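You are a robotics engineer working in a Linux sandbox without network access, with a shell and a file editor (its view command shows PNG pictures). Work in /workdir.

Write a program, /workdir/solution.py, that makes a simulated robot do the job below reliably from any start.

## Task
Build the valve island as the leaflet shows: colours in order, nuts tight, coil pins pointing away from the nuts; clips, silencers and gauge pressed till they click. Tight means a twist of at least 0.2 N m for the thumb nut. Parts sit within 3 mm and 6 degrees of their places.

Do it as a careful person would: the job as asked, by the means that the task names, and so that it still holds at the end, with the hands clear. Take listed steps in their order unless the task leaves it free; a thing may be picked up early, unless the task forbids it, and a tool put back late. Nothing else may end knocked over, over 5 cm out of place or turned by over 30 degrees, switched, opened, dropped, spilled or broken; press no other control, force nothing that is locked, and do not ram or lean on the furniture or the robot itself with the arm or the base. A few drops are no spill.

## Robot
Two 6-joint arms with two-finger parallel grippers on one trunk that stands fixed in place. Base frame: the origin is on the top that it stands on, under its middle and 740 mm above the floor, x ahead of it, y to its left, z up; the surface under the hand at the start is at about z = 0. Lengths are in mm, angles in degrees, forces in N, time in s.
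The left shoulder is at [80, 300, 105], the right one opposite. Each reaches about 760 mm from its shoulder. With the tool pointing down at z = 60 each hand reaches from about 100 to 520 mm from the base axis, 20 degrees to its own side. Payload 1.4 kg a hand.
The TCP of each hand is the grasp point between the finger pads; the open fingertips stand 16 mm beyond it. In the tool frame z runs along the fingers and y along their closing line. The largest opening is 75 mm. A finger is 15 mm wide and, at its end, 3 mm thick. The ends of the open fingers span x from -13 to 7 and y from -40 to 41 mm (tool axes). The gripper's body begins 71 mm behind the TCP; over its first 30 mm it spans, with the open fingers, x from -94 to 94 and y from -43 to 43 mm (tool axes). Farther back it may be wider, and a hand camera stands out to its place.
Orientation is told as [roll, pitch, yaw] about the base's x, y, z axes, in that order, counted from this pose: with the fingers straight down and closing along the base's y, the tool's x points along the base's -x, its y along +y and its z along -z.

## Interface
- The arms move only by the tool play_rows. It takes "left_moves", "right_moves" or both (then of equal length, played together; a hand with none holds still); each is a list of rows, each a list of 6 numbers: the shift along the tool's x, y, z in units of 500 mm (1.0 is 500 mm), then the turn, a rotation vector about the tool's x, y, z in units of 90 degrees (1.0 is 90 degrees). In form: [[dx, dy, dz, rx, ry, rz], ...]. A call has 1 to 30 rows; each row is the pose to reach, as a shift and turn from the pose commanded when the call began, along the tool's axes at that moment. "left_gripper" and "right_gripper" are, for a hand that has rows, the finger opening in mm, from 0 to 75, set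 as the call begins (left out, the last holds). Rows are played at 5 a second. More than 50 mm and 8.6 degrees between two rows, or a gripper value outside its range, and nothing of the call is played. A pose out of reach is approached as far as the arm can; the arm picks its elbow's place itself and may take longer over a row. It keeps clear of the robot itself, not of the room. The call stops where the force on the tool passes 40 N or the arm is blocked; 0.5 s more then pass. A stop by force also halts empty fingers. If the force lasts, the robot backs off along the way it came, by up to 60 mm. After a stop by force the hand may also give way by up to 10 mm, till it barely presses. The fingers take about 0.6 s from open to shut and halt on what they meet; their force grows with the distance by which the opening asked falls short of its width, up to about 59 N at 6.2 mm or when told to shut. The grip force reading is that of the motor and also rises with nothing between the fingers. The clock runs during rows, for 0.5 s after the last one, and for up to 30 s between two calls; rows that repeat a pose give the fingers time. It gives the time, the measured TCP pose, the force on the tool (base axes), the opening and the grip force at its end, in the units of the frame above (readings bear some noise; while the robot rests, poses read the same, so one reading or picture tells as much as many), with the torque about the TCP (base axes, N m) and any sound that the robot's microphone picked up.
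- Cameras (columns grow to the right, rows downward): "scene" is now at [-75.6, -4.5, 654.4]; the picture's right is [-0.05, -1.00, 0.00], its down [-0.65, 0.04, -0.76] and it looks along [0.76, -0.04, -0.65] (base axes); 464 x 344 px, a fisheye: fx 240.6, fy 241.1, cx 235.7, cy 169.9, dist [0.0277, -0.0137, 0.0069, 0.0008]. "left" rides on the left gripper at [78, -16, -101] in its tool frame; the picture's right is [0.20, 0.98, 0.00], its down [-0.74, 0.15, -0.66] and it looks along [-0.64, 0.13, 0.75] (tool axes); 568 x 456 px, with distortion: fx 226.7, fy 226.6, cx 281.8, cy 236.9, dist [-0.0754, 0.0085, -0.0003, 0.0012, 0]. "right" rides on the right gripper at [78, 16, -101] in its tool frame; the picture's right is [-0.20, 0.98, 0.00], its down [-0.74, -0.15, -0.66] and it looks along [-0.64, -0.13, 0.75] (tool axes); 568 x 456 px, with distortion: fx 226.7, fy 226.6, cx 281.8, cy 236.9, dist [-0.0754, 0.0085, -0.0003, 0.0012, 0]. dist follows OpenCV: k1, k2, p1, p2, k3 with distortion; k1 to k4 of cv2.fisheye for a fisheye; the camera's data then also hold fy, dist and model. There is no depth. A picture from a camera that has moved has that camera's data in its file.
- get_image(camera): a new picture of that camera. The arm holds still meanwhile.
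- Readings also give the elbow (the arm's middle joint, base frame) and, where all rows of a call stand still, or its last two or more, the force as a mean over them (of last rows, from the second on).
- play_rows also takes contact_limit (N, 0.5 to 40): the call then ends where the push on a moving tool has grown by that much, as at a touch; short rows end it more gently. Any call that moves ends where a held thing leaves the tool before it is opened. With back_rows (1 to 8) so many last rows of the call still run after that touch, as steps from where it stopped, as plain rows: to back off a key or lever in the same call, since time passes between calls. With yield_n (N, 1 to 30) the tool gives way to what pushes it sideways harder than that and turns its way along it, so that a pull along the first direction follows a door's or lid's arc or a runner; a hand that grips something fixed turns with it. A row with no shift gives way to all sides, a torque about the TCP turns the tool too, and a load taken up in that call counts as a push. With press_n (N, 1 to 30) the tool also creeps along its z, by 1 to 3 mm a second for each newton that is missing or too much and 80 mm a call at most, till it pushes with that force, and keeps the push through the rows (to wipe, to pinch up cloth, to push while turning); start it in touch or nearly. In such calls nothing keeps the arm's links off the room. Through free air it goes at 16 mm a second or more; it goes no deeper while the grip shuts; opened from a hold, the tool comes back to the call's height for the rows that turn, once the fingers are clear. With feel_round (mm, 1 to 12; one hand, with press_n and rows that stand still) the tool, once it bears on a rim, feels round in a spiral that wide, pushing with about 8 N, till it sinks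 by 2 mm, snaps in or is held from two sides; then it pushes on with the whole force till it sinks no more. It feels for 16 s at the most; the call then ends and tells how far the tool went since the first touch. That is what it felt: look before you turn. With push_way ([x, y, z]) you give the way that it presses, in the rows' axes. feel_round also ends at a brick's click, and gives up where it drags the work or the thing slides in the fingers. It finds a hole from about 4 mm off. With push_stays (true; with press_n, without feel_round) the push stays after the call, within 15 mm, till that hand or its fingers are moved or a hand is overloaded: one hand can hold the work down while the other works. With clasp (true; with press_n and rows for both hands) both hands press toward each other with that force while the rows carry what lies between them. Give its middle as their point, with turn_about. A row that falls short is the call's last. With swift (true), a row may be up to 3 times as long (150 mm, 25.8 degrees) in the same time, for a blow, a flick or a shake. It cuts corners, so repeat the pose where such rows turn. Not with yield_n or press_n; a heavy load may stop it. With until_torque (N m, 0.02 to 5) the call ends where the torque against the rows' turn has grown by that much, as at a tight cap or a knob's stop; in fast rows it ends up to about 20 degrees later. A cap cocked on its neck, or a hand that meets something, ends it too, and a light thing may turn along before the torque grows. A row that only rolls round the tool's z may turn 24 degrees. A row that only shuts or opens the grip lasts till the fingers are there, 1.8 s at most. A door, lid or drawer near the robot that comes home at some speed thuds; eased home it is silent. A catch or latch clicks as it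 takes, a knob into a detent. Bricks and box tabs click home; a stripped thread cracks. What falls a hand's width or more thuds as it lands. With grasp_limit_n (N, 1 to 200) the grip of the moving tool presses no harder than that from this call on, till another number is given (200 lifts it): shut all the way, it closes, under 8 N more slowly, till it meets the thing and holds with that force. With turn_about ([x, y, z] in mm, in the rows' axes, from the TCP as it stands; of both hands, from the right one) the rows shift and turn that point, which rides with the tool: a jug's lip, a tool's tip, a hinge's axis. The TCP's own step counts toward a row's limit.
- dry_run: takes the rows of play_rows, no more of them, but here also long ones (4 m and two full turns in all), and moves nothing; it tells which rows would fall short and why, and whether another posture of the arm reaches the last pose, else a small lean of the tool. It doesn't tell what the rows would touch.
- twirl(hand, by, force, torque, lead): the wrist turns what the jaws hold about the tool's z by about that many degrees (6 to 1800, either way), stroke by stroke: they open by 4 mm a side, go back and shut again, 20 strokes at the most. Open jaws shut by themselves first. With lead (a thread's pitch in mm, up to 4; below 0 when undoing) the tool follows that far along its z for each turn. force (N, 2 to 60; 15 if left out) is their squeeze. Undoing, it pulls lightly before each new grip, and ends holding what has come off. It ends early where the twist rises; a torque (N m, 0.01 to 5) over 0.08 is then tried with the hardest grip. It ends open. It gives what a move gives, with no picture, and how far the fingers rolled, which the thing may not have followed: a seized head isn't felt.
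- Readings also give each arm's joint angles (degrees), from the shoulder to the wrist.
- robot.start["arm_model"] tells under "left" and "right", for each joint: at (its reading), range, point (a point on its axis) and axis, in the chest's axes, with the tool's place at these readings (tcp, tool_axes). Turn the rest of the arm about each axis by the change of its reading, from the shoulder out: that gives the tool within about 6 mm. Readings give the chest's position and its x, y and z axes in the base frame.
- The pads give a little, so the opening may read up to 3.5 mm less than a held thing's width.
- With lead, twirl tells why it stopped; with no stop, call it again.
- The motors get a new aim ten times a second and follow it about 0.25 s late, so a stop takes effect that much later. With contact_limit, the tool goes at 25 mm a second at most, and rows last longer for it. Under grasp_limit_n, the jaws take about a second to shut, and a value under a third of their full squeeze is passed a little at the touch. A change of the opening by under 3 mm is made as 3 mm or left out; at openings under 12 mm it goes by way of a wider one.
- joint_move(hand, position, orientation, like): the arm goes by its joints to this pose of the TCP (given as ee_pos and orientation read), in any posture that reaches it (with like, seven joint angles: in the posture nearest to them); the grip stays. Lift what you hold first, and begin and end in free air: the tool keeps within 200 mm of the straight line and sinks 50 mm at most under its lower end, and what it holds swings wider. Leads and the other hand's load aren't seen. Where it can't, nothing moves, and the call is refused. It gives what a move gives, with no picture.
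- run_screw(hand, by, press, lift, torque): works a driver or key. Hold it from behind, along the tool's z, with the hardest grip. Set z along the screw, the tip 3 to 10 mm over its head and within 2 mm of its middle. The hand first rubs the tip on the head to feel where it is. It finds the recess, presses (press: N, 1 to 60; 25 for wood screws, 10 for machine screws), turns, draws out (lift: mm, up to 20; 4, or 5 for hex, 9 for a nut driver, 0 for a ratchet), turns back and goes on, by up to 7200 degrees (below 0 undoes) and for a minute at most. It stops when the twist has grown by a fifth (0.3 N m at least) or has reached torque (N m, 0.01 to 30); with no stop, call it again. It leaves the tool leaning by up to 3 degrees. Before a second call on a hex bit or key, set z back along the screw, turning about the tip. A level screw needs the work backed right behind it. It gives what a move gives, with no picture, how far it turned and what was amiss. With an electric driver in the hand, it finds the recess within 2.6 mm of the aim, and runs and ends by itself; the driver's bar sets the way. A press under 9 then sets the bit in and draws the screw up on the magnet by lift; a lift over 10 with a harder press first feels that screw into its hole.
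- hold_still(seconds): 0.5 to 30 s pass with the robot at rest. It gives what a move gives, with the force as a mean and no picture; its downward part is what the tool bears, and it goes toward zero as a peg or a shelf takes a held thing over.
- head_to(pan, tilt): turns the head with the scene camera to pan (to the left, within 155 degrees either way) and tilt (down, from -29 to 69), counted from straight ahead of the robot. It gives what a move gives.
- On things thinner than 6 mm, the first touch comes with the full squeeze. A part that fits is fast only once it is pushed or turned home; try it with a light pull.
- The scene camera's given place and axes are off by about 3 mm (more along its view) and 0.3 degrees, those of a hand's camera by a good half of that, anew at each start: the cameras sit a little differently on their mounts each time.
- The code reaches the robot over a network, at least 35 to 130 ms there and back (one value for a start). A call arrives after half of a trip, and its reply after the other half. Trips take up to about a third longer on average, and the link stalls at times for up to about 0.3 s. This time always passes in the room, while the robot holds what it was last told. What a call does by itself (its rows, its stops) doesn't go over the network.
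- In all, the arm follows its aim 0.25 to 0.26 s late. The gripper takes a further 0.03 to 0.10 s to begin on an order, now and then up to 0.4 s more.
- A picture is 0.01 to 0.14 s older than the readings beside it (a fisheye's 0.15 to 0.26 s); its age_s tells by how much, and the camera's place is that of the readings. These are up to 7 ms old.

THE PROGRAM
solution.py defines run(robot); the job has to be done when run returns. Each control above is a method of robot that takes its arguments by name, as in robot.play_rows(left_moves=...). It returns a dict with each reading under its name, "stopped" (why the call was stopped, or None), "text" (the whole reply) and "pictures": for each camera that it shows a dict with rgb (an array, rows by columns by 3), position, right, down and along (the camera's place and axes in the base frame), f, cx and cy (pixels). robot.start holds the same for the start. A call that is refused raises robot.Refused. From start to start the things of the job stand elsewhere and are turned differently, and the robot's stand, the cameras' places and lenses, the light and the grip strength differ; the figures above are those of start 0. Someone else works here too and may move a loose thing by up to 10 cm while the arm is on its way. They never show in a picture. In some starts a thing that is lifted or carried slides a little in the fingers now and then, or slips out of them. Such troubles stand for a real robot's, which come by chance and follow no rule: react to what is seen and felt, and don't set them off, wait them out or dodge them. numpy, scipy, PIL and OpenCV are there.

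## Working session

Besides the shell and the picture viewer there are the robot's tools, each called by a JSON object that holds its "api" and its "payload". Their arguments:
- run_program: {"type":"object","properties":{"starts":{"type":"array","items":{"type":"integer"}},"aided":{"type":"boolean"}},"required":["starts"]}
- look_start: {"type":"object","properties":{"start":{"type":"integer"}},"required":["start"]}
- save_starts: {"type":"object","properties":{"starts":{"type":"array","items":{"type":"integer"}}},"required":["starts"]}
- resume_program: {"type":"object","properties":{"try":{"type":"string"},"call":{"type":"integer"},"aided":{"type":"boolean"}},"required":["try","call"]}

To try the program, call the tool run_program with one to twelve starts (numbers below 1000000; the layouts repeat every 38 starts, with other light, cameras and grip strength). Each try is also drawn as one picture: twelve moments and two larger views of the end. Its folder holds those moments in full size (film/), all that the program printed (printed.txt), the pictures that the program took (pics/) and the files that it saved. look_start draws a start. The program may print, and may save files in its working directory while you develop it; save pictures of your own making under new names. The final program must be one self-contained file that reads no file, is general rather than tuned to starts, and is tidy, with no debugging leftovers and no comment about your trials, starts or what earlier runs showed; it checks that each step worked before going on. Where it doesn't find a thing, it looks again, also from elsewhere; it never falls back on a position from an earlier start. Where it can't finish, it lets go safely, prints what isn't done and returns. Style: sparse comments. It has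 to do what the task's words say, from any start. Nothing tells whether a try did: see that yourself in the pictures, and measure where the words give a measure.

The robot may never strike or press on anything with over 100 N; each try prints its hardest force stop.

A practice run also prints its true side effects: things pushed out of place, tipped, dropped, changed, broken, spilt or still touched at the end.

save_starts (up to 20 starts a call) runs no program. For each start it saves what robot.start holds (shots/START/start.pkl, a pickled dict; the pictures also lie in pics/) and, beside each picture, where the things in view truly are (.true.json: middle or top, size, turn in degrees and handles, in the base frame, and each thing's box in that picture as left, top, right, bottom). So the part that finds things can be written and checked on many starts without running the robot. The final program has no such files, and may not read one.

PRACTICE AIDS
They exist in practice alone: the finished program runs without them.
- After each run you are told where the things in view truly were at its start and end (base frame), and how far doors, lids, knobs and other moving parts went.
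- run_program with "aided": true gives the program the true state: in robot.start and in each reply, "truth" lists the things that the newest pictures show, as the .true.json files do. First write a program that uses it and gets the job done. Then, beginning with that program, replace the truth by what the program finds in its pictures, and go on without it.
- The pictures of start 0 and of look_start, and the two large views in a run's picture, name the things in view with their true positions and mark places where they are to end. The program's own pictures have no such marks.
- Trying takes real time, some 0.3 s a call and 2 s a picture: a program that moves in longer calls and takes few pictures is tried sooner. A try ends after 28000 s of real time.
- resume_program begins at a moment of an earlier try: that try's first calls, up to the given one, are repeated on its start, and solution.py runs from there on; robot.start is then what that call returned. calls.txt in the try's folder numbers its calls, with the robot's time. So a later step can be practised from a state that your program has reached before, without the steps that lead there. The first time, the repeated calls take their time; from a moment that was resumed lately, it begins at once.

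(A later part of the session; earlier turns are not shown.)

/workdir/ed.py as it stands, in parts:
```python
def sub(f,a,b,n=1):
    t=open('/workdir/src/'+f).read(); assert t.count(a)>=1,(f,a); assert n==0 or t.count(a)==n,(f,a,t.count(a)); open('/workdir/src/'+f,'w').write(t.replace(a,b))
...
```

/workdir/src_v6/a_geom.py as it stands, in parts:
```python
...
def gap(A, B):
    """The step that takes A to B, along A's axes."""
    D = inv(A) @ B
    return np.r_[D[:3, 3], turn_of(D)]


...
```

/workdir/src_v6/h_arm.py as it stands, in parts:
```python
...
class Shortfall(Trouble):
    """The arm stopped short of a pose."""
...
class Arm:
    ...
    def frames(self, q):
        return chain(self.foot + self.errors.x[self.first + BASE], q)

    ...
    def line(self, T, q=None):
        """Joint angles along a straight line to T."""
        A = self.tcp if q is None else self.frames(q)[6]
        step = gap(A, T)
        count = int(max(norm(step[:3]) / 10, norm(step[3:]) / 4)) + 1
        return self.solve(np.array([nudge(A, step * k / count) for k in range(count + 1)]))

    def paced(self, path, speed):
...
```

```bash
cd /workdir && cp -r src src_v7 && python - <<'E'
from ed import *
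sub('h_arm.py', """        A = self.tcp if q is None else self.frames(q)[6]
        step = gap(A, T)
""", """        A = self.tcp if q is None else self.frames(q)[6]
        if not np.isfinite(A).all():
            raise Shortfall('a pose is out of reach')
        step = gap(A, T)
""")
E
grep -n "\.line(" src/*.py | cut -c1-170; python build.py && python lint.py | grep -v "unused local"; cat src/m_fit.py src/n_job.py
```

```text
src/k_plan.py:262:        paths = [q[None]] + [self.arm.line(shift(rise * EZ + pull) @ T, q) for pull in pulls for rise in (30, 60, 100)]
src/k_plan.py:284:            path = self.arm.line(self.arm.frames(goal)[6], start)
src/l_handle.py:192:                arm.follow(arm.line(T), speed=0.25, settle=True)
src/l_handle.py:193:                arm.follow(arm.line(shift(stroke) @ T, arm.solve(T)), speed=0.1)
src/l_handle.py:267:        above = arm.line(arm.over(T, LIFT - 8, True))
src/l_handle.py:269:            arm.follow(above, arm.line(shift(0, 0, 1) @ T, above[-1]), speed=0.35, settle=True)
src/l_handle.py:297:            path = arm.line(shift(height * pull * inward) @ arm.over(arm.tcp, height))
src/l_handle.py:318:        arm.follow(arm.line(shift(0, 0, 4) @ T), speed=0.35, settle=True)
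src/m_fit.py:66:            arm.follow(arm.line(self.goal(rim + 4)), speed=0.3, settle=True)
src/m_fit.py:69:            arm.follow(arm.line(self.goal(max(rim - 9, 0))), speed=0.15)
src/m_fit.py:84:        arm.follow(arm.line(self.goal(1.5)), speed=0.2)
src/n_job.py:61:                fitting.arm.follow(fitting.arm.line(fitting.goal(2)), speed=0.15, settle=True)
2491 lines
unused globals []
never read []
never set ['Refused', 'default_rng', 'get_image', 'head_to', 'hold_still', 'joint_move', 'normal', 'play_rows', 'start', 'suppress']
long lines []


# ---------------------------------------------------------------- fitting a part

THREAD, NUT_HOLD, NUT_OPENING, ARCH = 6.0, 10.5 + TIP, 40.0, 14.0
CLUTCH, TWIST = 26, 0.33
PUSH_FITS = (COIL_CLIP, PLUG_SILENCER, PLUG_GAUGE)


class Fitting:
    """A held part and its seat. Heights count from the seat."""

    def __init__(self, world, seat, stance):
        self.world, self.seat, self.arm, self.opening = world, seat, stance.arm, stance.opening
        self.spin = rz(bearing((inv(world.manifold) @ stance.part_pose)[:3, 0]) * seat.kind.turned)
        self.arm.snapped = False

    @property
    def home(self):
        return self.world.manifold @ self.seat.pose

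    def goal(self, height):
        return self.home @ shift(0, 0, height) @ self.spin @ inv(self.arm.in_hand)

    @property
    def offset(self):
        return apply(inv(self.home) @ self.arm.tcp @ self.arm.in_hand, self.seat.mouth) - self.seat.mouth

    @property
    def entered(self):
        return self.offset[2] < self.seat.travel - 3.2 and norm(self.offset[:2]) < 5

    def push(self, q, force):
        return self.arm.give(q, -force * EZ, apply(self.arm.in_hand, self.seat.mouth))

    def measure(self):
        view = self.arm.picture()
        self.world.follow_island(view)
        if not (self.arm.holds and self.world.sight_held(view)):
            raise Trouble(f'the {self.seat.kind.name} is not seen in the fingers')

    def check_grip(self):
        """The part may have slid so that the hand no longer fits at the seat."""
        arm, room = self.arm, self.world.room_for(self.arm)
        lowest = THREAD * (self.seat.kind is THUMB_NUT)
        qs = arm.solve(np.array([self.goal(h) for h in np.linspace(lowest, self.seat.travel + 4, 3)]))
        for opening in (self.opening, arm.width + 8) if arm.leeway(qs).min() > 0.5 else ():
            if all(hand_clearance(arm, q, room, opening) > 0.5 for q in qs):
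                self.opening = opening
                return
        raise Trouble(f'the {self.seat.kind.name} has slid in the fingers')

    def feel(self, moves, force):
        """Pushes lightly while the part's mouth makes small moves."""
        arm, mouth = self.arm, self.home @ shift(self.seat.mouth)
        rows = arm.solve(np.array([mouth @ move @ inv(mouth) @ self.goal(self.offset[2]) for move in moves]))
        arm.play([command + self.push(rows[-1], force) for command in arm.led(rows)])

    def enter(self):
        """Brings the part's hole onto its post, or its stem into its port."""
        arm, rim = self.arm, self.seat.travel
        self.world.travel(arm, arm.solve(self.goal(rim + 20)), settle=True)
        for radius in (4, 5, 4, 6):
            self.measure()
            self.check_grip()
            arm.follow(arm.line(self.goal(rim + 4)), speed=0.3, settle=True)
            self.measure()
            arm.settle(self.goal(rim + 3.5), 0.8, 2.5)
            arm.follow(arm.line(self.goal(max(rim - 9, 0))), speed=0.15)
            if self.offset[2] > rim - 4:
                radii = radius * np.r_[np.linspace(0.3, 1, 14), 1, 1, 0.9, 0.8, 0.6, 0.4, 0.2, 0]
                self.feel([shift(r * np.cos(0.8 * k), r * np.sin(0.8 * k)) for k, r in enumerate(radii)], 3)
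            self.measure()
            if self.entered:
                astray = self.home[:3, :2] @ self.offset[:2] * max(1 - 1.5 / (norm(self.offset[:2]) + 1e-9), 0)
                arm.in_hand = inv(arm.tcp) @ shift(-astray) @ arm.tcp @ arm.in_hand
                return
            self.world.rise(arm, rim + 12 - self.offset[2])
        raise Trouble(f'the {self.seat.name} does not go in')

    def lower(self):
        """Slides a valve or a coil down, rocking it if it catches."""
        arm = self.arm
        arm.follow(arm.line(self.goal(1.5)), speed=0.2)
        for rock in (2.5, 4, 6, 0):
            q = arm.solve(self.goal(0))
            arm.play(arm.shaken(q + self.push(q, 3)))
            if self.offset[2] < 2.5:
                return
            self.feel([rz(rock * np.sin(k * np.pi / 4)) for k in range(17)], 5)
        raise Trouble(f'the {self.seat.name} does not go down')

    @property
    def too_slanted(self):
        """Whether the wrist would bear too much of a firm push."""
        push = self.push(self.arm.q, 30)
        return np.abs(push).max() > 20 or self.arm.leeway(self.arm.q + push) < -1

    def press(self):
        arm = self.arm
        arm.trim = np.zeros(6)
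        for force in (5, 13, 21, 27, 33):
            if not arm.snapped:
                q = arm.solve(self.goal(np.clip(self.offset[2], 0, 8)))
                arm.play(arm.shaken(q + self.push(q, force), (1.0, 0.75)))
        if not arm.snapped:
            q = arm.solve(self.goal(0))
            arm.play(arm.shaken(q))
            before = self.offset[2]
            arm.play(arm.shaken(q + self.push(q, -3), (1.0, 0.75)))
            rise = self.offset[2] - before
            arm.play(arm.shaken(q, (1.0, 0.75)))
            if rise > 3:
                raise Trouble(f'the {self.seat.name} does not click')
        arm.play([arm.command(arm.solve(self.goal(0)))] * 2)

    def on_nut(self, yaw, height):
        return self.home @ shift(0, 0, height + NUT_HOLD) @ rz(yaw) @ DOWN

    @property
    def yaw(self):
        heading = bearing(apply(inv(self.home), self.arm.foot) * -1)
        return heading + wrap(bearing((inv(self.home) @ self.arm.tcp @ DOWN)[:3, 0]) - heading)

    def sweep(self):
        """The yaws between which the hand can turn the nut, and open at either end."""
        arm, rooms = self.arm, (self.world.room_for(self.arm, MANIFOLD), self.world.room_for(self.arm))
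        ends = []
        for step in (-4, 4):
            yaw = end = self.yaw
            while True:
                q = arm.solve(self.on_nut(yaw + step, 0))
                if arm.leeway(q) < 4 or hand_clearance(arm, q, rooms[0], NUT_OPENING) < 6:
                    break
                yaw += step
                end = yaw if hand_clearance(arm, q, rooms[1], NUT_OPENING) > 7 else end
            ends.append(end)
        if ends[1] - ends[0] < 60:
            raise Trouble(f'the hand has no room to turn the {self.seat.name}')
        return ends

    def go_back(self, yaw, height):
        """Opens, turns back above the nut and the valve's tube, and comes down round the nut."""
        arm, shares = self.arm, np.linspace(0, 1, 50)
        lifts = ARCH * np.minimum(shares * max(abs(yaw - self.yaw), 20) / 20, 1)
        poses = [self.on_nut(a, height + lift) for a, lift in zip(np.linspace(self.yaw, yaw, 50), lifts)]
        rows = arm.paced(arm.solve(np.array(poses)), 2.5)
        down = [arm.command(arm.solve(self.on_nut(yaw, height + ARCH * share))) for share in (0.6, 0.15, -0.1, -0.1)]
        arm.play([arm.command(arm.q)] * 3 + arm.led(rows) + arm.shaken(rows[-1]) + down, NUT_OPENING, swift=True)

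    def turn(self, yaw, height, wait, force):
        """Turns the nut with a grip that slips when it seats."""
        arm = self.arm
        rows = arm.paced(arm.solve(np.array([self.on_nut(a, height) for a in np.linspace(self.yaw, yaw, 50)])), 2.5)
        commands = [command + arm.give(q, -force * EZ) for command, q in zip(arm.led(rows), rows)]
        arm.play([arm.command(arm.q)] * wait + commands, 0, swift=True, grasp_limit_n=CLUTCH)
        if not 21 < arm.width < 28:
            raise Trouble(f'the {self.seat.name} is not in the fingers')

    def screw(self, left):
        """Runs the nut down by about so many turns, the last part in short steps, and tightens it."""
        arm, world, (low, high) = self.arm, self.world, self.sweep()
        arm.part, arm.trim = None, np.zeros(6)
        for stroke in range(int(4000 / (high - low))):
            height, free, at = np.clip(left, 0, THREAD), 360 * left - 90, high
            self.go_back(high, height)
            if stroke % 3 == 0:
                world.unsettle(0.7, 0.3)
                world.follow_island(arm.picture())
            arm.settle(self.on_nut(high, height), 4, 3.5)
            stops = [low] if free > high - low else np.arange(high - np.clip(free, 40, high - low - 21), low + 20, -40)
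            for stop in stops:
                self.turn(stop, max(height - 0.5, 0), 5 * (at == high), 2.5 * (stroke == 0))
                left, at = left - (at - stop) / 360, stop
                idle = max(np.median(arm.idle_twists), 0.1)
                if left > 0.25:
                    arm.idle_twists.append(arm.twist)
                elif (arm.twist > idle + 0.08 or left < -0.5 and stop == stops[-1]) and self.tighten(idle):
                    return
        raise Trouble(f'the {self.seat.name} does not get tight')

    def tighten(self, idle):
        """Twists with the hardest grip. Tells if the nut stood a twist well beyond what free turning reads."""
        arm, twists = self.arm, [0.0]
        arm.grip(0)
        q, start = arm.q, self.yaw
        for torque in np.arange(0.5, 3.4, 0.2):
            arm.play([arm.command(q + arm.give(q, 0 * EZ, torque=-torque * EZ))] * 3)
            twists.append(arm.twist - idle)
            if np.mean(twists[-2:]) > TWIST or start - self.yaw > 4 and max(twists[-2:]) < 0.1:
                break
        return np.mean(twists[-2:]) > TWIST or len(twists) > 12 and np.mean(twists[-5:]) > TWIST - 0.05

    def release(self):
        nut = self.seat.kind is THUMB_NUT
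        self.world.unsettle(0.7, 0.3)
        self.world.let_go(self.arm, NUT_OPENING if nut else self.opening, 45)


# ---------------------------------------------------------------- the job


class Builder(Handler):
    def find_on(self, seat, view):
        """Where a view shows a part of the right kind on a seat or on its way down to it, or None."""
        self.follow_island(view)
        home, others, best = self.manifold @ seat.pose, self.screens(view), None
        for yaw, height in itertools.product((0,) if seat.kind.turned else (0, -14, 14), np.arange(0, seat.travel, 5)):
            guess = home @ shift(seat.mouth) @ rz(yaw) @ shift(np.subtract((0, 0, height), seat.mouth))
            fit = Fit(view, seat.kind.shape, guess, (1, 1, 3, 1.5, 1.5, 4), others)
            best = fit if best is None or fit.score > best.score + 0.03 else best
            if best.score > 0.75:
                break
        off = gap(home, best.pose)
        return best.pose if best.score > 0.5 and norm(off[:2]) < 3 + 0.5 * abs(off[5]) else None

    def look_on(self, seat):
        """Like find_on, from a few sides."""
        target = apply(self.manifold @ seat.pose, seat.kind.shape.middle)
        arm = min(self.arms, key=lambda a: norm(target - a.foot))
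        for yaw in (0, 60):
            like = rz(bearing(target - arm.foot) + yaw * (1 if arm.side < 0 else -1)) @ ry(-10) @ DOWN
            view = self.look_at(arm, target, like, 210)
            pose = self.find_on(seat, view)
            if pose is not None:
                return pose
        self.take_stock(view, target, 140, any_way=True)
        return None

    def sits(self, seat, pose):
        off = np.full(6, np.inf) if pose is None else gap(self.manifold @ seat.pose, pose)
        return norm(off[:2]) < 2.5 and abs(off[2]) < 2.7 and norm(off[3:5 if seat.kind.turned else 6]) < 4.5

    def take_again(self, seat, pose):
        """Grips from above a part that stands on its seat."""
        upright = shift(pose[:3, 3]) @ rz(bearing(pose[:3, 0]))
        part = Part(seat.kind, 0, upright)
        part.failures = 3
        plan = Plan(self, part, seat, DIRECT)
        if plan.pick:
            self.make_room(plan.pick.arm.other)
            self.travel(plan.pick.arm, plan.pick.arm.solve(shift(0, 0, LIFT) @ plan.pick.tool), plan.pick.opening)
            self.follow_island(plan.pick.arm.picture())
        if not (plan.pick and self.grasp(part, plan.pick)):
            raise Trouble(f'the {seat.name} could not be gripped again')
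        return Fitting(self, seat, plan.pick if seat.kind.turned else plan.place)

    def fit(self, seat, pose):
        """Fits a part, which may be on its seat already at this pose."""
        left = THREAD if pose is None else gap(self.manifold @ seat.pose, pose)[2] - 1
        if pose is None:
            stance = self.fetch(seat)
            stance.arm.misses.append(stance.tool)
            fitting = Fitting(self, seat, stance)
            fitting.enter()
            stance.arm.misses.pop()
            if seat.kind in PUSH_FITS and fitting.too_slanted:
                fitting.arm.follow(fitting.arm.line(fitting.goal(2)), speed=0.15, settle=True)
                fitting.release()
                pose = self.find_on(seat, fitting.arm.picture())
                if pose is None:
                    raise Trouble(f'the {seat.name} did not stay in')
        if pose is not None:
            fitting = self.take_again(seat, pose)
        try:
            if pose is not None:
                fitting.measure()
            if seat.kind is THUMB_NUT:
                fitting.screw(left)
            elif seat.kind in PUSH_FITS:
                fitting.press()
            else:
                fitting.lower()
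        finally:
            fitting.release()
        if not (self.sits(seat, self.find_on(seat, fitting.arm.picture())) or self.sits(seat, self.look_on(seat))):
            raise Trouble(f'the {seat.name} is not in its place')

    def relocate(self):
        """Finds the manifold with the head, in case it was pushed."""
        view = self.scene(bearing(self.manifold[:3, 3]), 55)
        poses = [self.manifold] + guess_poses(view, self.island, DECK, range(-30, 31, 5))
        fit = max((Fit(view, self.island, pose, [15, 15, 1, 0.1, 0.1, 5], self.screens(view)[1:], (4, 3, 2, 1.5, 1.5))
                   for pose in poses), key=lambda f: f.score)
        off = gap(self.manifold, fit.pose)
        if fit.score > 0.55 and (norm(off[:2]) > 6 or abs(off[5]) > 2.5):
            self.origin = shift(*fit.pose[:2, 3]) @ rz(bearing(fit.pose[:3, 0]))
            self.errors.x[PLACE] = self.errors.P[PLACE] = self.errors.P[:, PLACE] = 0
            self.unsettle(5, 1.5)

    def recover(self):
        """Empties the hands, parks them, and looks for what has moved or fallen."""
        for arm in self.arms:
            if arm.part is not None:
                arm.play([arm.command(arm.q)] * 2)
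            if arm.holds:
                self.rise(arm, 55)
                self.put_away(arm)
            elif arm.part is not None:
                arm.part, below = None, arm.tcp[:3, 3] * (1, 1, 0)
                self.take_stock(self.look_at(arm, below, distance=300), below, any_way=True)
        for arm in self.arms:
            self.make_room(arm)
        self.relocate()

    def mount(self, seat):
        if all(later.kind is not self.dropped for later in SEATS[SEATS.index(seat):]):
            self.dropped = None
        for attempt in range(8):
            try:
                if attempt:
                    self.dropped = next((arm.part.kind for arm in self.arms if arm.part is not None), seat.kind)
                    self.recover()
                if seat in (SEATS[0], SEATS[8]):
                    self.clear_ahead(seat)
                self.fit(seat, self.look_on(seat) if attempt else None)
                return
            except self.setbacks as trouble:
                reason = trouble
        raise Unfinished(reason)

    def withdraw(self):
        for arm in self.arms * 2:
            try:
                if arm.holds:
                    self.put_away(arm)
                arm.part = None
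                if arm.park is not None:
                    self.make_room(arm)
            except self.setbacks:
                continue


def run(robot):
    builder, left = Builder(robot), list(SEATS)
    try:
        builder.prepare()
        while left:
            builder.mount(left[0])
            left.pop(0)
            builder.island = left[0].island if left else FINISHED
    except (Unfinished, *builder.setbacks) as reason:
        print(f'Stopped: {reason}. Not done: {", ".join(seat.name for seat in left)}.')
    builder.withdraw()
```

```bash
cd /workdir && cat src/e_kin.py src/g_space.py | head -230; cat rec.py | head -80; cat x8.py
```

```text
# ---------------------------------------------------------------- arm geometry

DOWN = np.diag([-1.0, 1.0, -1.0, 1.0])
TOOL = DOWN @ shift(44.0, 0.0, 166.3)
AXES = (2, 1, 1, 1, 0, 2)
LINKS = np.array([(0, 0, 0), (20, 0, 0), (0, 0, 264), (-60, 0, 245), (0, 0, -74), (0, 0, 0)])
LOWEST, HIGHEST = np.array([-148, -88, 24, -88, -82, -118.0]), np.array([148, 118, 172, 88, 82, 118.0])


def chain(base, q):
    """The frames of the six joints and of the TCP."""
    steps = (shift(base) @ rz(q[0]), shift(20, 0) @ ry(q[1]), shift(0, 0, 264) @ ry(q[2]),
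             shift(-60, 0, 245) @ ry(q[3] - 180), shift(0, 0, -74) @ rx(q[4]), rz(q[5]), TOOL)
    return list(itertools.accumulate(steps, np.matmul))


def jacobian(frames):
    """Shift (mm) and turn (degrees) of the TCP in base axes, for a degree at each joint."""
    axes = np.array([f[:3, k] for f, k in zip(frames, AXES)])
    arms = frames[6][:3, 3] - np.array([f[:3, 3] for f in frames[:6]])
    return np.r_[np.radians(np.cross(axes, arms)).T, axes.T]


def solve_joints(base, T):
    """Joint angles for one TCP pose or many; nan where it is too far."""
    x, y, z = np.moveaxis(T[..., :3, :] @ (-44.0, 0.0, -166.3, 1.0) - base, -1, 0)
    heading, R = np.arctan2(y, x), np.moveaxis(T[..., :3, :3] * (-1, 1, -1), (-2, -1), (0, 1))
    ahead, left = np.cos(heading) * R[0] + np.sin(heading) * R[1], np.cos(heading) * R[1] - np.sin(heading) * R[0]
    pitch = np.arctan2(ahead[2], R[2, 2])
    out, up = np.hypot(x, y) - 20 + 74 * np.sin(pitch), z + 74 * np.cos(pitch)
    fore = np.hypot(60, 245)
    cosine = (out * out + up * up - 264 ** 2 - fore ** 2) / (2 * 264 * fore)
    bend = np.arccos(np.where(np.abs(cosine) <= 1, cosine, np.nan))
    lean = np.arctan2(out, up) - np.arctan2(fore * np.sin(bend), 264 + fore * cosine)
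    elbow = bend + np.arctan2(60, 245)
    return np.degrees(np.stack([heading, lean, elbow, pitch + np.pi - lean - elbow, -np.arcsin(np.clip(left[2], -1, 1)),
                                np.arctan2(left[0], left[1])], -1))


def pose_from(position, orientation):
    T = shift(position)
    T[:3, :3] = Rotation.from_euler('xyz', orientation, degrees=True).as_matrix()
    return T @ DOWN


def orientation_of(T):
    return Rotation.from_matrix((T @ DOWN)[:3, :3]).as_euler('xyz', degrees=True).tolist()


# ---------------------------------------------------------------- clearances


def hull(shape, pose):
    """A shape's solids as rows of (frame, half sizes, is round)."""
    out = []
    for s in shape.blocks:
        low, high = s['corners'].min(0), s['corners'].max(0)
        if (high - low).min() > 0.5:
            out.append(slab(*zip(low, high), pose))
    for s in shape.rods:
        if s['length'] > 0.5:
            out.append(post(*apply(pose, [s['foot'], s['foot'] + s['axis'] * s['length']]), s['radius']))
    return out


def slab(x, y, z, T=np.eye(4)):
    spans = np.array([x, y, z], float)
    return T @ shift(spans.mean(1)), np.ptp(spans, axis=1) / 2, False


def post(a, b, radius):
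    a, b = np.array([a, b], float)
    return shift((a + b) / 2) @ swing(EZ, b - a), np.array([radius, radius, norm(b - a) / 2]), True


def outside(beyond):
    """The distance from a box, given how far a point is beyond its faces along each axis."""
    return np.sqrt((np.maximum(beyond, 0) ** 2).sum(-1)) + np.minimum(beyond.max(-1), 0)


class Room:
    """Obstacles, for distances from balls (rows of x, y, z, radius)."""

    def __init__(self, solids):
        self.frames, self.half, self.round = (np.array(column) for column in zip(*solids))

    def distances(self, points, which=slice(None)):
        frames, half = self.frames[which], self.half[which]
        local = np.abs((points[None] - frames[:, None, :3, 3]) @ frames[:, :3, :3])
        rods = self.round[which]
        local[rods, :, 0], local[rods, :, 1] = np.hypot(local[rods, :, 0], local[rods, :, 1]), 0
        return outside(local - half[:, None])

    def clearance(self, groups, enough=15.0):
        least = enough
        for balls in groups:
            middle = balls[:, :3].mean(0)
            reach = (norm(balls[:, :3] - middle, axis=1) + balls[:, 3]).max()
            near = np.flatnonzero(self.distances(middle[None])[:, 0] < reach + least)
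            if len(near):
                least = min(least, (self.distances(balls[:, :3], near) - balls[:, 3]).min())
        return least


def moved(T, balls):
    return np.c_[apply(T, balls[:, :3]), balls[:, 3]]


def beads(a, b, radius):
    count = int(norm(np.subtract(b, a)) / (0.7 * radius)) + 2
    return np.c_[np.linspace(a, b, count), np.full(count, radius)]


def finger_skin(levels, step):
    """Points on a finger of the +y side, shut."""
    out = []
    for z in levels:
        back = np.interp(z, (-64, -34, TIP), (-92, -48, -6.6))
        thick = np.interp(z, (-54.5, -12.3, TIP), (25.2, 7.6, 2.85))
        xs = np.linspace(back, 6.3, int((6.3 - back) / step) + 2)
        out += [(x, y, z, 0) for x in xs for y in np.linspace(0, thick, int(thick / step / 1.5) + 2)]
    return np.array(out)


SKINS = finger_skin(np.linspace(TIP, -20, 10), 4.0), finger_skin(np.linspace(-26, -70, 7), 8.0)
PALM = np.concatenate([beads((x, -30, -86), (x, 30, -86), 18) for x in (-80, -56, -32, -8)])


@functools.lru_cache(maxsize=64)
def hand_balls(side, width):
    """Fingertips, finger roots, and the body with its camera, in the tool's axes and with a margin."""
    groups = [np.concatenate([(skin + [0, width / 2, 0, margin]) * [1, s, 1, 1] for s in (-1, 1)])
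              for skin, margin in zip(SKINS, (0, 1.5))]
    camera = (84, -17 * side, -108)
    body = [PALM, beads((-44, 0, -125), (-44, 0, -166), 42), beads((0, 0, -125), camera, 14), [(*camera, 24)]]
    return groups + [np.concatenate(body) + [0, 0, 0, 4]]


def arm_balls(frames):
    elbow, wrist, hand = (frames[k][:3, 3] for k in (2, 3, 4))
    bend = apply(frames[2], (-60, 0, 20))
    return np.concatenate([beads(elbow, bend, 56), beads(bend, wrist, 42), beads(wrist, hand, 46),
                           beads(apply(frames[3], (35, 0, -30)), apply(frames[4], (45, 0, 0)), 38)])


def arm_solids(frames):
    foot = frames[0][:3, 3]
    return [slab((-46, 46), (-118, 118), (-105, -18), shift(foot)), post(foot - 50 * EZ, foot + 50 * EZ, 72),
            post(frames[1][:3, 3], apply(frames[1], (0, 0, 320)), 55),
            post(*apply(frames[2], [(-45, 0, -50), (-60, 0, 290)]), 58),
            slab((-135, 110), (-65, 65), (-270, 15), frames[6])]


OWN_BODY = (((0, 0, -105), (36, 109, 78), 0), ((4, 0, 0), (19, 8, 5), 45), ((20, 0, 150), (25, 30, 150), 5))


def own_clearance(side, qs, opening):
    """How far the hand is from its own arm's foot, shoulder and upper arm, for rows of joint angles."""
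    halves = [(x, y + opening / 2, z, 0) for x, y, z in ((6, 7.5, 0), (-7, 7.5, 0), (6, 26.5, -60), (-50, 26.5, -55))]
    halves = np.array(halves + [(-80, 46, -86, 15), (-20, 46, -86, 15)])
    balls = np.r_[halves, halves * (1, -1, 1, 1), [(90, -20, -128, 5), (66, -15, -112, 10), (-44, 0, -125, 38)]]
    qs, spots = qs * (side, 1, 1, 1, side, side) - (0, 0, 0, 180, 0, 0), apply(TOOL, balls[:, :3])
    gaps = []
    for k in range(5, -1, -1):
        turns = Rotation.from_rotvec(np.outer(-qs[:, k], np.eye(3)[AXES[k]]), degrees=True)
        spots = spots @ turns.as_matrix() + LINKS[k]
        for middle, half, rounding in OWN_BODY[k:k + 1]:
            gaps.append(outside(np.abs(spots - middle) - half) - rounding - balls[:, 3])
    return np.min(gaps, (0, 2))


def arm_screens(side, frames, width):
    """Bodies that stand for an arm in pictures taken from elsewhere."""
    ends = [(apply(frames[1], (0, 0, -20)), apply(frames[1], (0, 0, 310)), 46),
            (*apply(frames[2], [(0, 0, -45), (-60, 0, 70)]), 60), (*apply(frames[2], [(-60, 0, 0), (-60, 0, 290)]), 44),
            (apply(frames[3], (20, 0, 40)), apply(frames[4], (20, 0, -20)), 70),
            (*apply(frames[6], [(-44, 0, -160), (-44, 0, -62)]), 72),
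            (*apply(frames[6], [(-10, 0, -108), (112, -20 * side, -104)]), 30)]
    links = Shape([rod(a, norm(b - a), radius, DARK, unit(b - a)) for a, b, radius in ends], 60)
    return [(links, np.eye(4))] + [(finger_screen(round(width + d)), frames[6] @ shift(0, 0, 4)) for d in (-12, 0, 12)]
import pickle as _pk, traceback as _tb, time as _time
NOTES, TRACE = [], []
class _Rec:
    def __init__(s, robot):
        s._r, s.log, s.Refused = robot, [], robot.Refused
        s.start = robot.start; s.log.append(('start', {}, s._pack(robot.start))); s.time = 0
    def _pack(s, o):
        o = dict(o)
        if o.get('pictures'): o['pictures'] = {k: {**p, 'rgb': cv2.imencode('.png', np.asarray(p['rgb']))[1]} for k, p in o['pictures'].items()}
        return o
    def __getattr__(s, name):
        f = getattr(s._r, name)
        def call(**k):
            try: o = f(**k)
            except s.Refused as e:
                s.log.append((name, k, {'refused': str(e)})); T('REFUSED', name, str(e)[:150]); raise
            s.log.append((name, k, s._pack(o))); s.time = o.get('time', s.time)
            for l in o.get('text', '').splitlines():
                if l.startswith(('heard', 'stopped')) or 'out of reach' in l: T('  >', l.replace('out of reach, approached as far as the arm can', '')[:80])
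            return o
        return call
def note(*a): NOTES.append((len(_REC.log),) + a)
def T(*a):
    f = lambda x: ('%.2f' % x if abs(x) < 1.5 else '%.1f' % x) if isinstance(x, (float, np.floating)) else '[' + ' '.join('%.1f' % v for v in x.ravel()) + ']' if isinstance(x, np.ndarray) else str(x)
    TRACE.append('%d #%d ' % (_REC.time, len(_REC.log) - 1) + ' '.join(map(f, a)))
def _wrap(cls, name, after=None, before=None):
    f = getattr(cls, name)
    def g(s, *a, **k):
        if before: before(s, *a, **k)
        try: r = f(s, *a, **k)
        except Exception as e:
            if not getattr(e, 'told', 0):
                if not isinstance(e, (Trouble, Unfinished)): T('ODD', _tb.format_exc())
                e.told = 1; T('TROUBLE', str(e)[:60], '<'.join(x.name for x in _tb.extract_tb(e.__traceback__)[::-1] if x.name != 'g')[:70])
            raise
        if after: after(s, r, *a, **k)
        return r
    setattr(cls, name, g)
def _snap(W):
    arm = lambda a: dict(aim=a.aim, adrift=a.adrift, park=a.park, opening=a.opening, mount=a.mount)
    return dict(x=W.errors.x.copy(), P=W.errors.P.copy(), origin=W.origin, mat=W.mat, unseen=W.unseen.copy(), furniture=[p for _, p in W.furniture], arms=[arm(a) for a in W.arms],
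                loose=[(KINDS.index(p.kind), p.rest, p.pose, p.quality, p.trust, p.failures) for p in W.loose])
def _restore(W, d, k):
    W.errors.x, W.errors.P, W.origin, W.mat, W.unseen = d['x'].copy(), d['P'].copy(), d['origin'], d['mat'], d['unseen'].copy()
    W.furniture = list(zip((LEAFLET, RAIL), d['furniture'])); W.island = SEATS[k].island; W.loose = []
    for a, e in zip(W.arms, d['arms']): a.__dict__.update(e)
    for kind, rest, pose, q, t, f in d['loose']:
        p = Part(KINDS[kind], rest, pose, q); p.trust, p.failures = t, f; W.loose.append(p)
_FITS = []
_wrap(Fit, '__init__', lambda s, r, *a, **k: (_FITS.append(s.score), _FITS.__delitem__(slice(0, -400))))
def _s0(s, *a, **k): del _FITS[:]
_wrap(World, 'sight', lambda s, r, v, *a, **k: setattr(v, 'score', max(_FITS[-3:], default=0.)), _s0)
_wrap(World, 'sight_held', lambda s, r, v: setattr(v, 'held', max(_FITS, default=0.)), _s0)
_lean = lambda T_: int(round(np.degrees(np.arcsin(T_[2, 0]))))
def _pic(s, v): s.last = v; note('pic', s.name, v.pose, s.tcp, s.width)
_wrap(Arm, 'picture', _pic)
_wrap(Builder, 'prepare', lambda s, r: T('prepared', s.manifold[:2, 3], len(s.loose), 'weak', [p.kind.name for p in s.loose if p.quality < .4]))
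_wrap(Builder, 'mount', lambda s, r, seat: T('DONE', seat.name, 'cpu %d' % _time.process_time()), lambda s, seat: (note('seat', SEATS.index(seat), _snap(s)), T('==', SEATS.index(seat), seat.name)))
_wrap(Builder, 'inspect', lambda s, r, arm, part, like: T(' inspect', arm.name, part.kind.name, part.centre[:2], [('%s r%d %.2f' % (p.kind.name, p.rest, p.quality)) for p in s.loose if p.seen_by]))
def _refit(s, r, v, part, *a): s.lastfit = r.score, gap(part.pose, r.pose)[:3]
_wrap(Builder, 'refit', _refit); Builder.lastfit = 0., ''
_wrap(Builder, 'grasp', lambda s, r, part, st, rough=False: T(' grasp', 'ok' if r else 'FAIL', st.arm.name, 'lean', _lean(st.tool), 'w', st.arm.width, st.width, st.opening, 'ROUGH' * rough, 'fit', *s.lastfit, 'off', gap(inv(st.grip), st.arm.in_hand)[:3] if r else ''))
_wrap(Builder, 'lay_down', lambda s, r, st, rest: T(' laid', st.part_pose[:2, 3], rest))
for _n in ('search', 'set_aside', 'put_away', 'recover', 'take_again', 'look_on', 'relocate', 'shove'):
    _wrap(Builder, _n, None, lambda s, *a, _n=_n, **k: T(' +' + _n, getattr(getattr(a[0], 'kind', a[0]), 'name', '') if a else ''))
_wrap(Builder, 'fetch'); _wrap(Builder, 'fit'); _wrap(Builder, 'clear_ahead')
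_wrap(Builder, 'find_on', lambda s, r, seat, v: (note('on', SEATS.index(seat), v.pose, s.manifold), T(' on', v.score, None if r is None else gap(s.manifold @ seat.pose, r))))
def _m0(s): s.h0, s.o0 = s.arm.in_hand, s.offset
def _m1(s, r):
    v = s.arm.last; note('measure', SEATS.index(s.seat), s.arm.name, v.pose, s.world.manifold, s.arm.tcp, s.arm.in_hand, s.arm.width)
    T('  m', v.score, v.held, s.offset, 'was', s.o0, 'slid', gap(inv(s.h0), inv(s.arm.in_hand))[[0, 2, 4]])
_wrap(Fitting, 'measure', _m1, _m0)
_wrap(Fitting, 'enter', None, lambda s: T(' enter', s.arm.name, 'lean', _lean(s.goal(0)), s.opening))
_wrap(Fitting, 'feel', lambda s, r, m, f: T('  felt', s.offset), lambda s, m, f: T('  feel', f, s.offset))
_wrap(Fitting, 'lower', lambda s, r: T('  lowered', s.offset))
_wrap(Fitting, 'press', lambda s, r: T('  pressed', s.arm.snapped, s.offset, [round(o[s.arm.name + '_force'][2]) for _, _, o in _REC.log[s.n0:]]), lambda s: setattr(s, 'n0', len(_REC.log)))
_wrap(Fitting, 'sweep', lambda s, r: T('  sweep', np.array(r), s.yaw))
def _roll(s, r, to, h, *a, **k):
    if not hasattr(s, 'rolls'): s.rolls = []
    off = (inv(s.on_nut(to, h) @ DOWN) @ s.arm.tcp)[:3, 3]; s.rolls.append('%.0f/%.0f' % (norm(off[:2]), off[2]) + (':%.0f' % (100 * s.arm.twist) if a else ''))
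TABLE = {11: ([348.0, -244.0], 17, (626.5, -635.7), [[196.0, -387.0]], [[463.0, 132.0], [486.0, -0.0], [242.0, 222.0], [155.0, -75.0]]), 12: ([299.0, -186.0], 15, (4.5, -357), [[133.0, -387.0], [467.0, -600.0], [207.0, -348.0]], [[224.0, 222.0], [236.0, 54.0], [336.0, 124.0], [324.0, 26.0]]), 14: ([348.0, 58.0], 14, (71.2, 6.8), [[175.0, -313.0], [379.0, -283.0]], [[309.0, 425.0], [470.0, 132.0], [572.0, 307.0]]), 20: ([349.0, 162.0], 17, (483.3, -135), [], [[131.0, 159.0], [295.0, 515.0], [303.0, 355.0], [289.0, 414.0]]), 18: ([354.0, -239.0], 15, (133.4, -319), [[328.0, -468.0], [214.0, -466.0], [240.0, -398.0]], [[357.0, 100.0], [469.0, -142.0], [293.0, 55.0], [249.0, 101.0]]), 0: ([344.0, -241.0], 17, (604, -507), [], [[460.0, -173.0], [371.0, 95.0], [343.0, 157.0], [458.0, 142.0]]), 19: ([354.0, -232.0], 14, (608, -585), [[460.0, -327.0], [223.0, -518.0]], [[345.0, -25.0], [460.0, 229.0], [90.0, -9.0], [232.0, -73.0]]), 26: ([342.0, -243.0], 17, (481, -677), [[480.0, -196.0]], [[416.0, 8.0], [403.0, 100.0], [172.0, 12.0], [559.0, 57.0]]), 28: ([351.0, -241.0], 16, (645, -497), [], [[434.0, -135.0], [204.0, -51.0], [213.0, -169.0], [429.0, 91.0]])}
PATIENCE = 300
_cand = World.candidates
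def _candidates(s, kind, least):
    return [p for p in _cand(s, kind, least) if all(norm(p.centre[:2] - e) > 25 for e in getattr(s, 'easy', []))]
World.candidates = _candidates
def run(robot):
    W = Builder(robot); W.prepare()
    nuts = [p.centre[:2] for p in W.loose]
    n = min(TABLE, key=lambda n: sum(min(norm(c - e) for c in nuts) for e in TABLE[n][4]) / len(TABLE[n][4]) + norm(W.manifold[:2, 3] - TABLE[n][0]))
    _, k, xy, easy, _ = TABLE[n]; seat = SEATS[k]; T('layout', n)
    W.easy = easy + [p.centre[:2] for p in W.loose if p.kind is seat.kind and p.quality > .5 and norm(p.centre[:2] - xy) > 60]
    for attempt in range(3):
        try:
            if attempt:
                W.dropped = seat.kind; W.recover()
            st = W.fetch(seat); W.travel(st.arm, st.arm.solve(shift(0, 0, seat.travel + 30) @ st.tool)); W.sight_held(st.arm.picture())
            print('layout', n, 'held', st.arm.holds, 'at', int(st.arm.time)); break
        except Unfinished as e: print('layout', n, 'stopped', e); break
        except W.setbacks as e: print('trouble', e)
    W.withdraw()
_aside = Handler.set_aside
def _set_aside(s, part):
    n = len(s.loose); _aside(s, part); s.easy = s.easy + [s.loose[-1].centre[:2]]
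Handler.set_aside = _set_aside
```

```bash
cd /workdir && cat an79.py; cat sh.py; ls runs/021_start88 | head; python sh.py runs/021_start88 39 54 | cut -c1-260
```

```text
"""replay a whole logged harness run with its own program"""
import sys,pickle,runpy,numpy as np,cv2,traceback
np.set_printoptions(precision=1,suppress=True)
run='runs/'+sys.argv[1]; src=open(run+'/solution.py').read().split('import pickle as _pk')[0]; g={'T':lambda *a:None}; exec(compile(src,'sol','exec'),g)
log,notes=pickle.load(open(run+'/log.pkl','rb'))
def unpack(o):
    o=dict(o)
    if o.get('pictures'): o['pictures']={k:{**p,'rgb':cv2.imdecode(p['rgb'],1)} for k,p in o['pictures'].items()}
    return o
class Stop(BaseException): pass
class Rep:
    Refused=KeyError
    def __init__(s): s.i=1; s.start=unpack(log[0][2])
    def __getattr__(s,name):
        def call(**k):
            if s.i>=len(log) or s.i>int(sys.argv[2]): raise Stop('end')
            n,kk,o=log[s.i]
            if n!=name: raise Stop(f'diverged at {s.i}: {name} vs {n}')
            s.i+=1; return unpack(o)
        return call
r=Rep(); keep={}
f=g['Handler'].take
def take(W,part,plan):
    st=plan.pick; print(r.i,'take',part.centre,part.failures,plan.way,round(plan.cost,1),st and (st.arm.name,st.opening,st.arm.solve(st.tool).round()))
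    arm=lambda a: dict(aim=a.aim,adrift=a.adrift,park=a.park,opening=a.opening,mount=a.mount,reading=a.reading)
    keep[r.i]=dict(x=W.errors.x.copy(),P=W.errors.P.copy(),origin=W.origin,mat=W.mat,unseen=W.unseen.copy(),furniture=[p for _,p in W.furniture],arms=[arm(a) for a in W.arms],loose=[(g['KINDS'].index(p.kind),p.rest,p.pose,p.quality,p.trust,p.failures) for p in W.loose])
    pickle.dump(keep,open('snap_'+sys.argv[1]+'.pkl','wb'))
    return f(W,part,plan)
g['Handler'].take=take
t=g['Handler'].travel
def travel(W,*a,**k):
    try: return t(W,*a,**k)
    except Exception as e: print(r.i,'travel',repr(e)); raise
g['Handler'].travel=travel
try: g['run'](r)
except Stop as e: print(e)
from an25 import *
def show(run,idx):
    log,notes=getlog(run)
    C={i:(h,c,q) for i,h,c,q,o,a in commands(log)}
    for i in idx:
        n,k,o=log[i]
        if n in('play_rows','joint_move') and 'refused' not in o:
            h='left' if 'left_moves' in k or k.get('hand')=='left' else 'right'
            print(i,n[:4],h[0],len(k.get(h+'_moves',[])),' '.join(f'{a[-7:]}={b:.0f}' for a,b in k.items() if 'moves' not in a and a not in('position','orientation','like','hand')),o['time'],np.array(o[h+'_ee_pos']),np.array(o[h+'_orientation']).round(0),'w',o[h+'_width'],'gf',o[h+'_gripper_force'],'F',np.array(o[h+'_force']).round(0),'tq',o[h+'_wrist_torque'][2],(C[i][2]-C[i][1][-1]).round(1) if i in C else '',o['stopped'] or '')
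        else: print(i,n,[(t['centre'],t['tilt']) for t in o.get('truth',[]) if WANT and WANT in t['name']])
WANT=None
if __name__=='__main__':
    WANT=sys.argv[4] if len(sys.argv)>4 else None
    show(sys.argv[1],range(int(sys.argv[2]),int(sys.argv[3])+1))
calls.txt
film
film.png
log.pkl
pics
printed.txt
solution.py
trace.txt
39 get_image []
40 play r 3 limit_n=200 gripper=0 105.8 [  67.7 -435.9  108.6] [  -1.  -17. -173.] w 0.0 gf 35.7 F [-0.  1. -1.] tq -0.04 [-0.1 -0.1  0.2  0.1 -0.3 -0.4] 
41 play r 29  112.3 [   4.7 -385.3   74.2] [ 39.   0. -94.] w 0.0 gf 36.1 F [2. 1. 0.] tq 0.0 [-0.  -0.   0.2 -0.   0.1 -0.1] 
42 get_image []
43 play r 15  113.3 [   4.9 -384.7   73.7] [ 40.   0. -94.] w 0.0 gf 35.6 F [-0. -0.  3.] tq -0.06 [ 2.9 -2.6 -9.7 11.4  1.6 -2.8] 
44 play r 11  116.9 [-201.5 -463.3  270.4] [-28. -20. -80.] w 0.0 gf 35.6 F [ 0.  0. -4.] tq 0.07 [  2.9   8.4 -14.7   9.9  -0.5  -1.7] 
45 join r 0  117.7 [-201.6 -463.4  270.2] [-28. -20. -80.] w 0.0 gf 35.8 F [ 0. -0. -0.] tq -0.01  
46 play r 3 limit_n=200 gripper=75 119.0 [-201.7 -463.3  270.1] [-28. -20. -80.] w 75.0 gf 0.2 F [-0. -0. -0.] tq -0.01 [-0.   0.2  0.1  0.1  0.   0. ] 
47 play r 7  121.0 [ -61.7 -357.5  123.9] [  4.  -1. -95.] w 75.0 gf 0.0 F [-3. -5.  3.] tq 0.04 [ 0.3  0.7 -0.7 -1.2  1.2  0.7] 
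48 get_image []
49 play r 3 limit_n=200 gripper=0 129.3 [ -61.8 -358.   123.1] [  4.  -1. -94.] w 0.0 gf 35.8 F [-2.  0. -1.] tq 0.1 [ 0.   0.2  0.2 -0.1 -0.   0.2] 
50 play r 17  133.4 [  -8.  -390.5   67.7] [  38.   31. -103.] w 0.0 gf 35.6 F [-1. -1. -1.] tq -0.03 [-0.1  0.  -0.1 -0.8 -0.2 -0.1] 
51 get_image []
52 play r 15  134.9 [   3.7 -376.8   52.1] [  40.   32. -102.] w 0.0 gf 35.4 F [ 2. -1.  4.] tq -0.17 [ 0.7 -0.9 -4.7  5.9  0.6 -0.4] 
53 play r 13  138.5 [-172.7 -483.9  260.7] [ -18.  -30. -100.] w 0.0 gf 35.6 F [ 0. -1. -2.] tq 0.03 [ 0.7  5.2 -5.2  3.7  1.2  0.1] 
54 join r 0  139.4 [-172.5 -484.3  260.4] [ -18.  -30. -100.] w 0.0 gf 35.3 F [ 0. -1. -0.] tq -0.01  
```

```bash
cd /workdir && cat an25.py | head -60; ls an7*.py an8*.py; cat an80.py | head -40; grep -l "OWN_BODY\|own_clearance" an*.py
```

```text
from dev import *
import sys
def commands(log):
    """yield (i, side, list of commanded q per row, reading q, reply, args)"""
    aim={'left':None,'right':None}; foot={'left':np.array([60,300,105.]),'right':np.array([60,-300,105.])}
    for i,(name,a,o) in enumerate(log):
        if 'refused' in o: continue
        if name=='joint_move': aim[a['hand']]=None if o['stopped'] else pose_from(a['position'],a['orientation'])
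        elif name=='twirl': aim[a['hand']]=None
        elif name=='play_rows':
            for h in aim:
                if h+'_moves' in a:
                    if o['stopped'] or a.get('press_n'): aim[h]=None
                    if aim[h] is None: continue
                    Ts=[aim[h]]+[nudge(aim[h],np.array(r)*ROW_UNITS) for r in a[h+'_moves']]; aim[h]=Ts[-1]
                    yield i,h,solve_joints(foot[h],np.array(Ts)),solve_joints(foot[h],pose_from(o[h+'_ee_pos'],o[h+'_orientation'])),o,a
def is_shake(c): return len(c)>=10 and np.abs(np.abs(c[-1]-c[-2])-.75*FRICTION).max()<.05 and np.abs(np.abs(c[-1]-c[-8])-1.5*FRICTION).max()<.05
if __name__=='__main__':
  S=[];M=[]
  for r,run in enumerate(sys.argv[1:]):
    log,notes=getlog(run)
    for i,h,c,q,o,a in commands(log):
        k=2*r+(h=='right')
        if is_shake(c): S.append(np.r_[k,q-c[-1],weight_torques(q),q,o[h+'_width']])
        elif len(c)>4 and np.abs(c[-1]-c[-2]).max()>.02 and not a.get('until_torque'):
            M.append(np.r_[k,q-c[-1],weight_torques(q),q,np.sign(c[-1]-c[-3])*(np.abs(c[-1]-c[-4])>1.5)])
  S=np.array(S);M=np.array(M); print(len(S),len(M))
  ims=[]
  for j in range(6):
    x=lambda A: A[:,7+j-1] if 1<=j<=3 else A[:,10+j]
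    ims.append(plot([(x(S[S[:,0]==k]),np.clip(S[S[:,0]==k,1+j],-3,3)) for k in np.unique(S[:,0])],420,260,'shaken J%d'%(j+1)))
  for j in range(6):
    x=lambda A: A[:,7+j-1] if 1<=j<=3 else A[:,10+j]
    A=M[M[:,16+j]!=0]
    ims.append(plot([(x(A[A[:,0]==k]),np.clip(A[A[:,0]==k,1+j],-4,4)) for k in np.unique(A[:,0])],420,260,'moved J%d'%(j+1)))
  save('a',grid(ims,3))
an7.py
an70.py
an71.py
an72.py
an73.py
an74.py
an75.py
an76.py
an77.py
an78.py
an79.py
an8.py
an80.py
an81.py
from replay import *
from an32 import _restore
np.set_printoptions(precision=1,suppress=True)
for run,k,xys in (('020_start202',41,[(8,-355),(4,-355),(15,-343)]),('020_start204',37,[(76,9),(71,9)])):
    log,notes=pickle.load(open('runs/'+run+'/log.pkl','rb')); r=R(); r.start=unpack(log[0][2]); W=Builder(r); _restore(W,pickle.load(open('snap_'+run+'.pkl','rb'))[k],0)
    for xy in xys:
        W.loose=[p for p in W.loose if norm(p.centre[:2]-xy)>30 and p.quality>.5]; p=Part(COIL_CLIP,0,shift(*xy)); W.loose.append(p)
        a=min(W.arms,key=lambda a:norm(p.centre-a.foot)); t=time.time()
        for T,s in itertools.islice(shoves(W,a,p),3):
            qs=a.solve(np.array([a.over(T,LIFT),T,shift(s)@T]))
            try: ro=len(Router(W,a,0).route(a.q,qs[0]))
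            except NoWay: ro='NOWAY'
            print(run,xy,a.name,s,'tip',apply(T,(0,0,TIP)),qs[1].round(),a.leeway(qs,0),ro,'%.1f'%(time.time()-t))
W=Builder(r); _restore(W,pickle.load(open('snap_020_start204.pkl','rb'))[41],0)
p=min(W.loose,key=lambda p:norm(p.centre[:2]-(72,10))); p.seen_by=set(W.arms); p.failures=0; plan=Plan(W,p,SEATS[14],ROUGH); st=plan.pick; a=st.arm; q=a.solve(a.over(st.tool,LIFT,True)); print(a.name,q)
Ro=Router(W,a,st.opening); print(Ro.space(q,Ro.low),Ro.space(q,Ro.high),[len(x) for x in Ro.ways_up(q)],[len(x) for x in Ro.ways_up(a.q)], a.other.q, a.other.park)
try: print(len(Ro.route(a.q,q)))
except NoWay as e: print(e)
an50.py
an51.py
an52.py
an57.py
an58.py
an64.py
an68.py
an77.py
```

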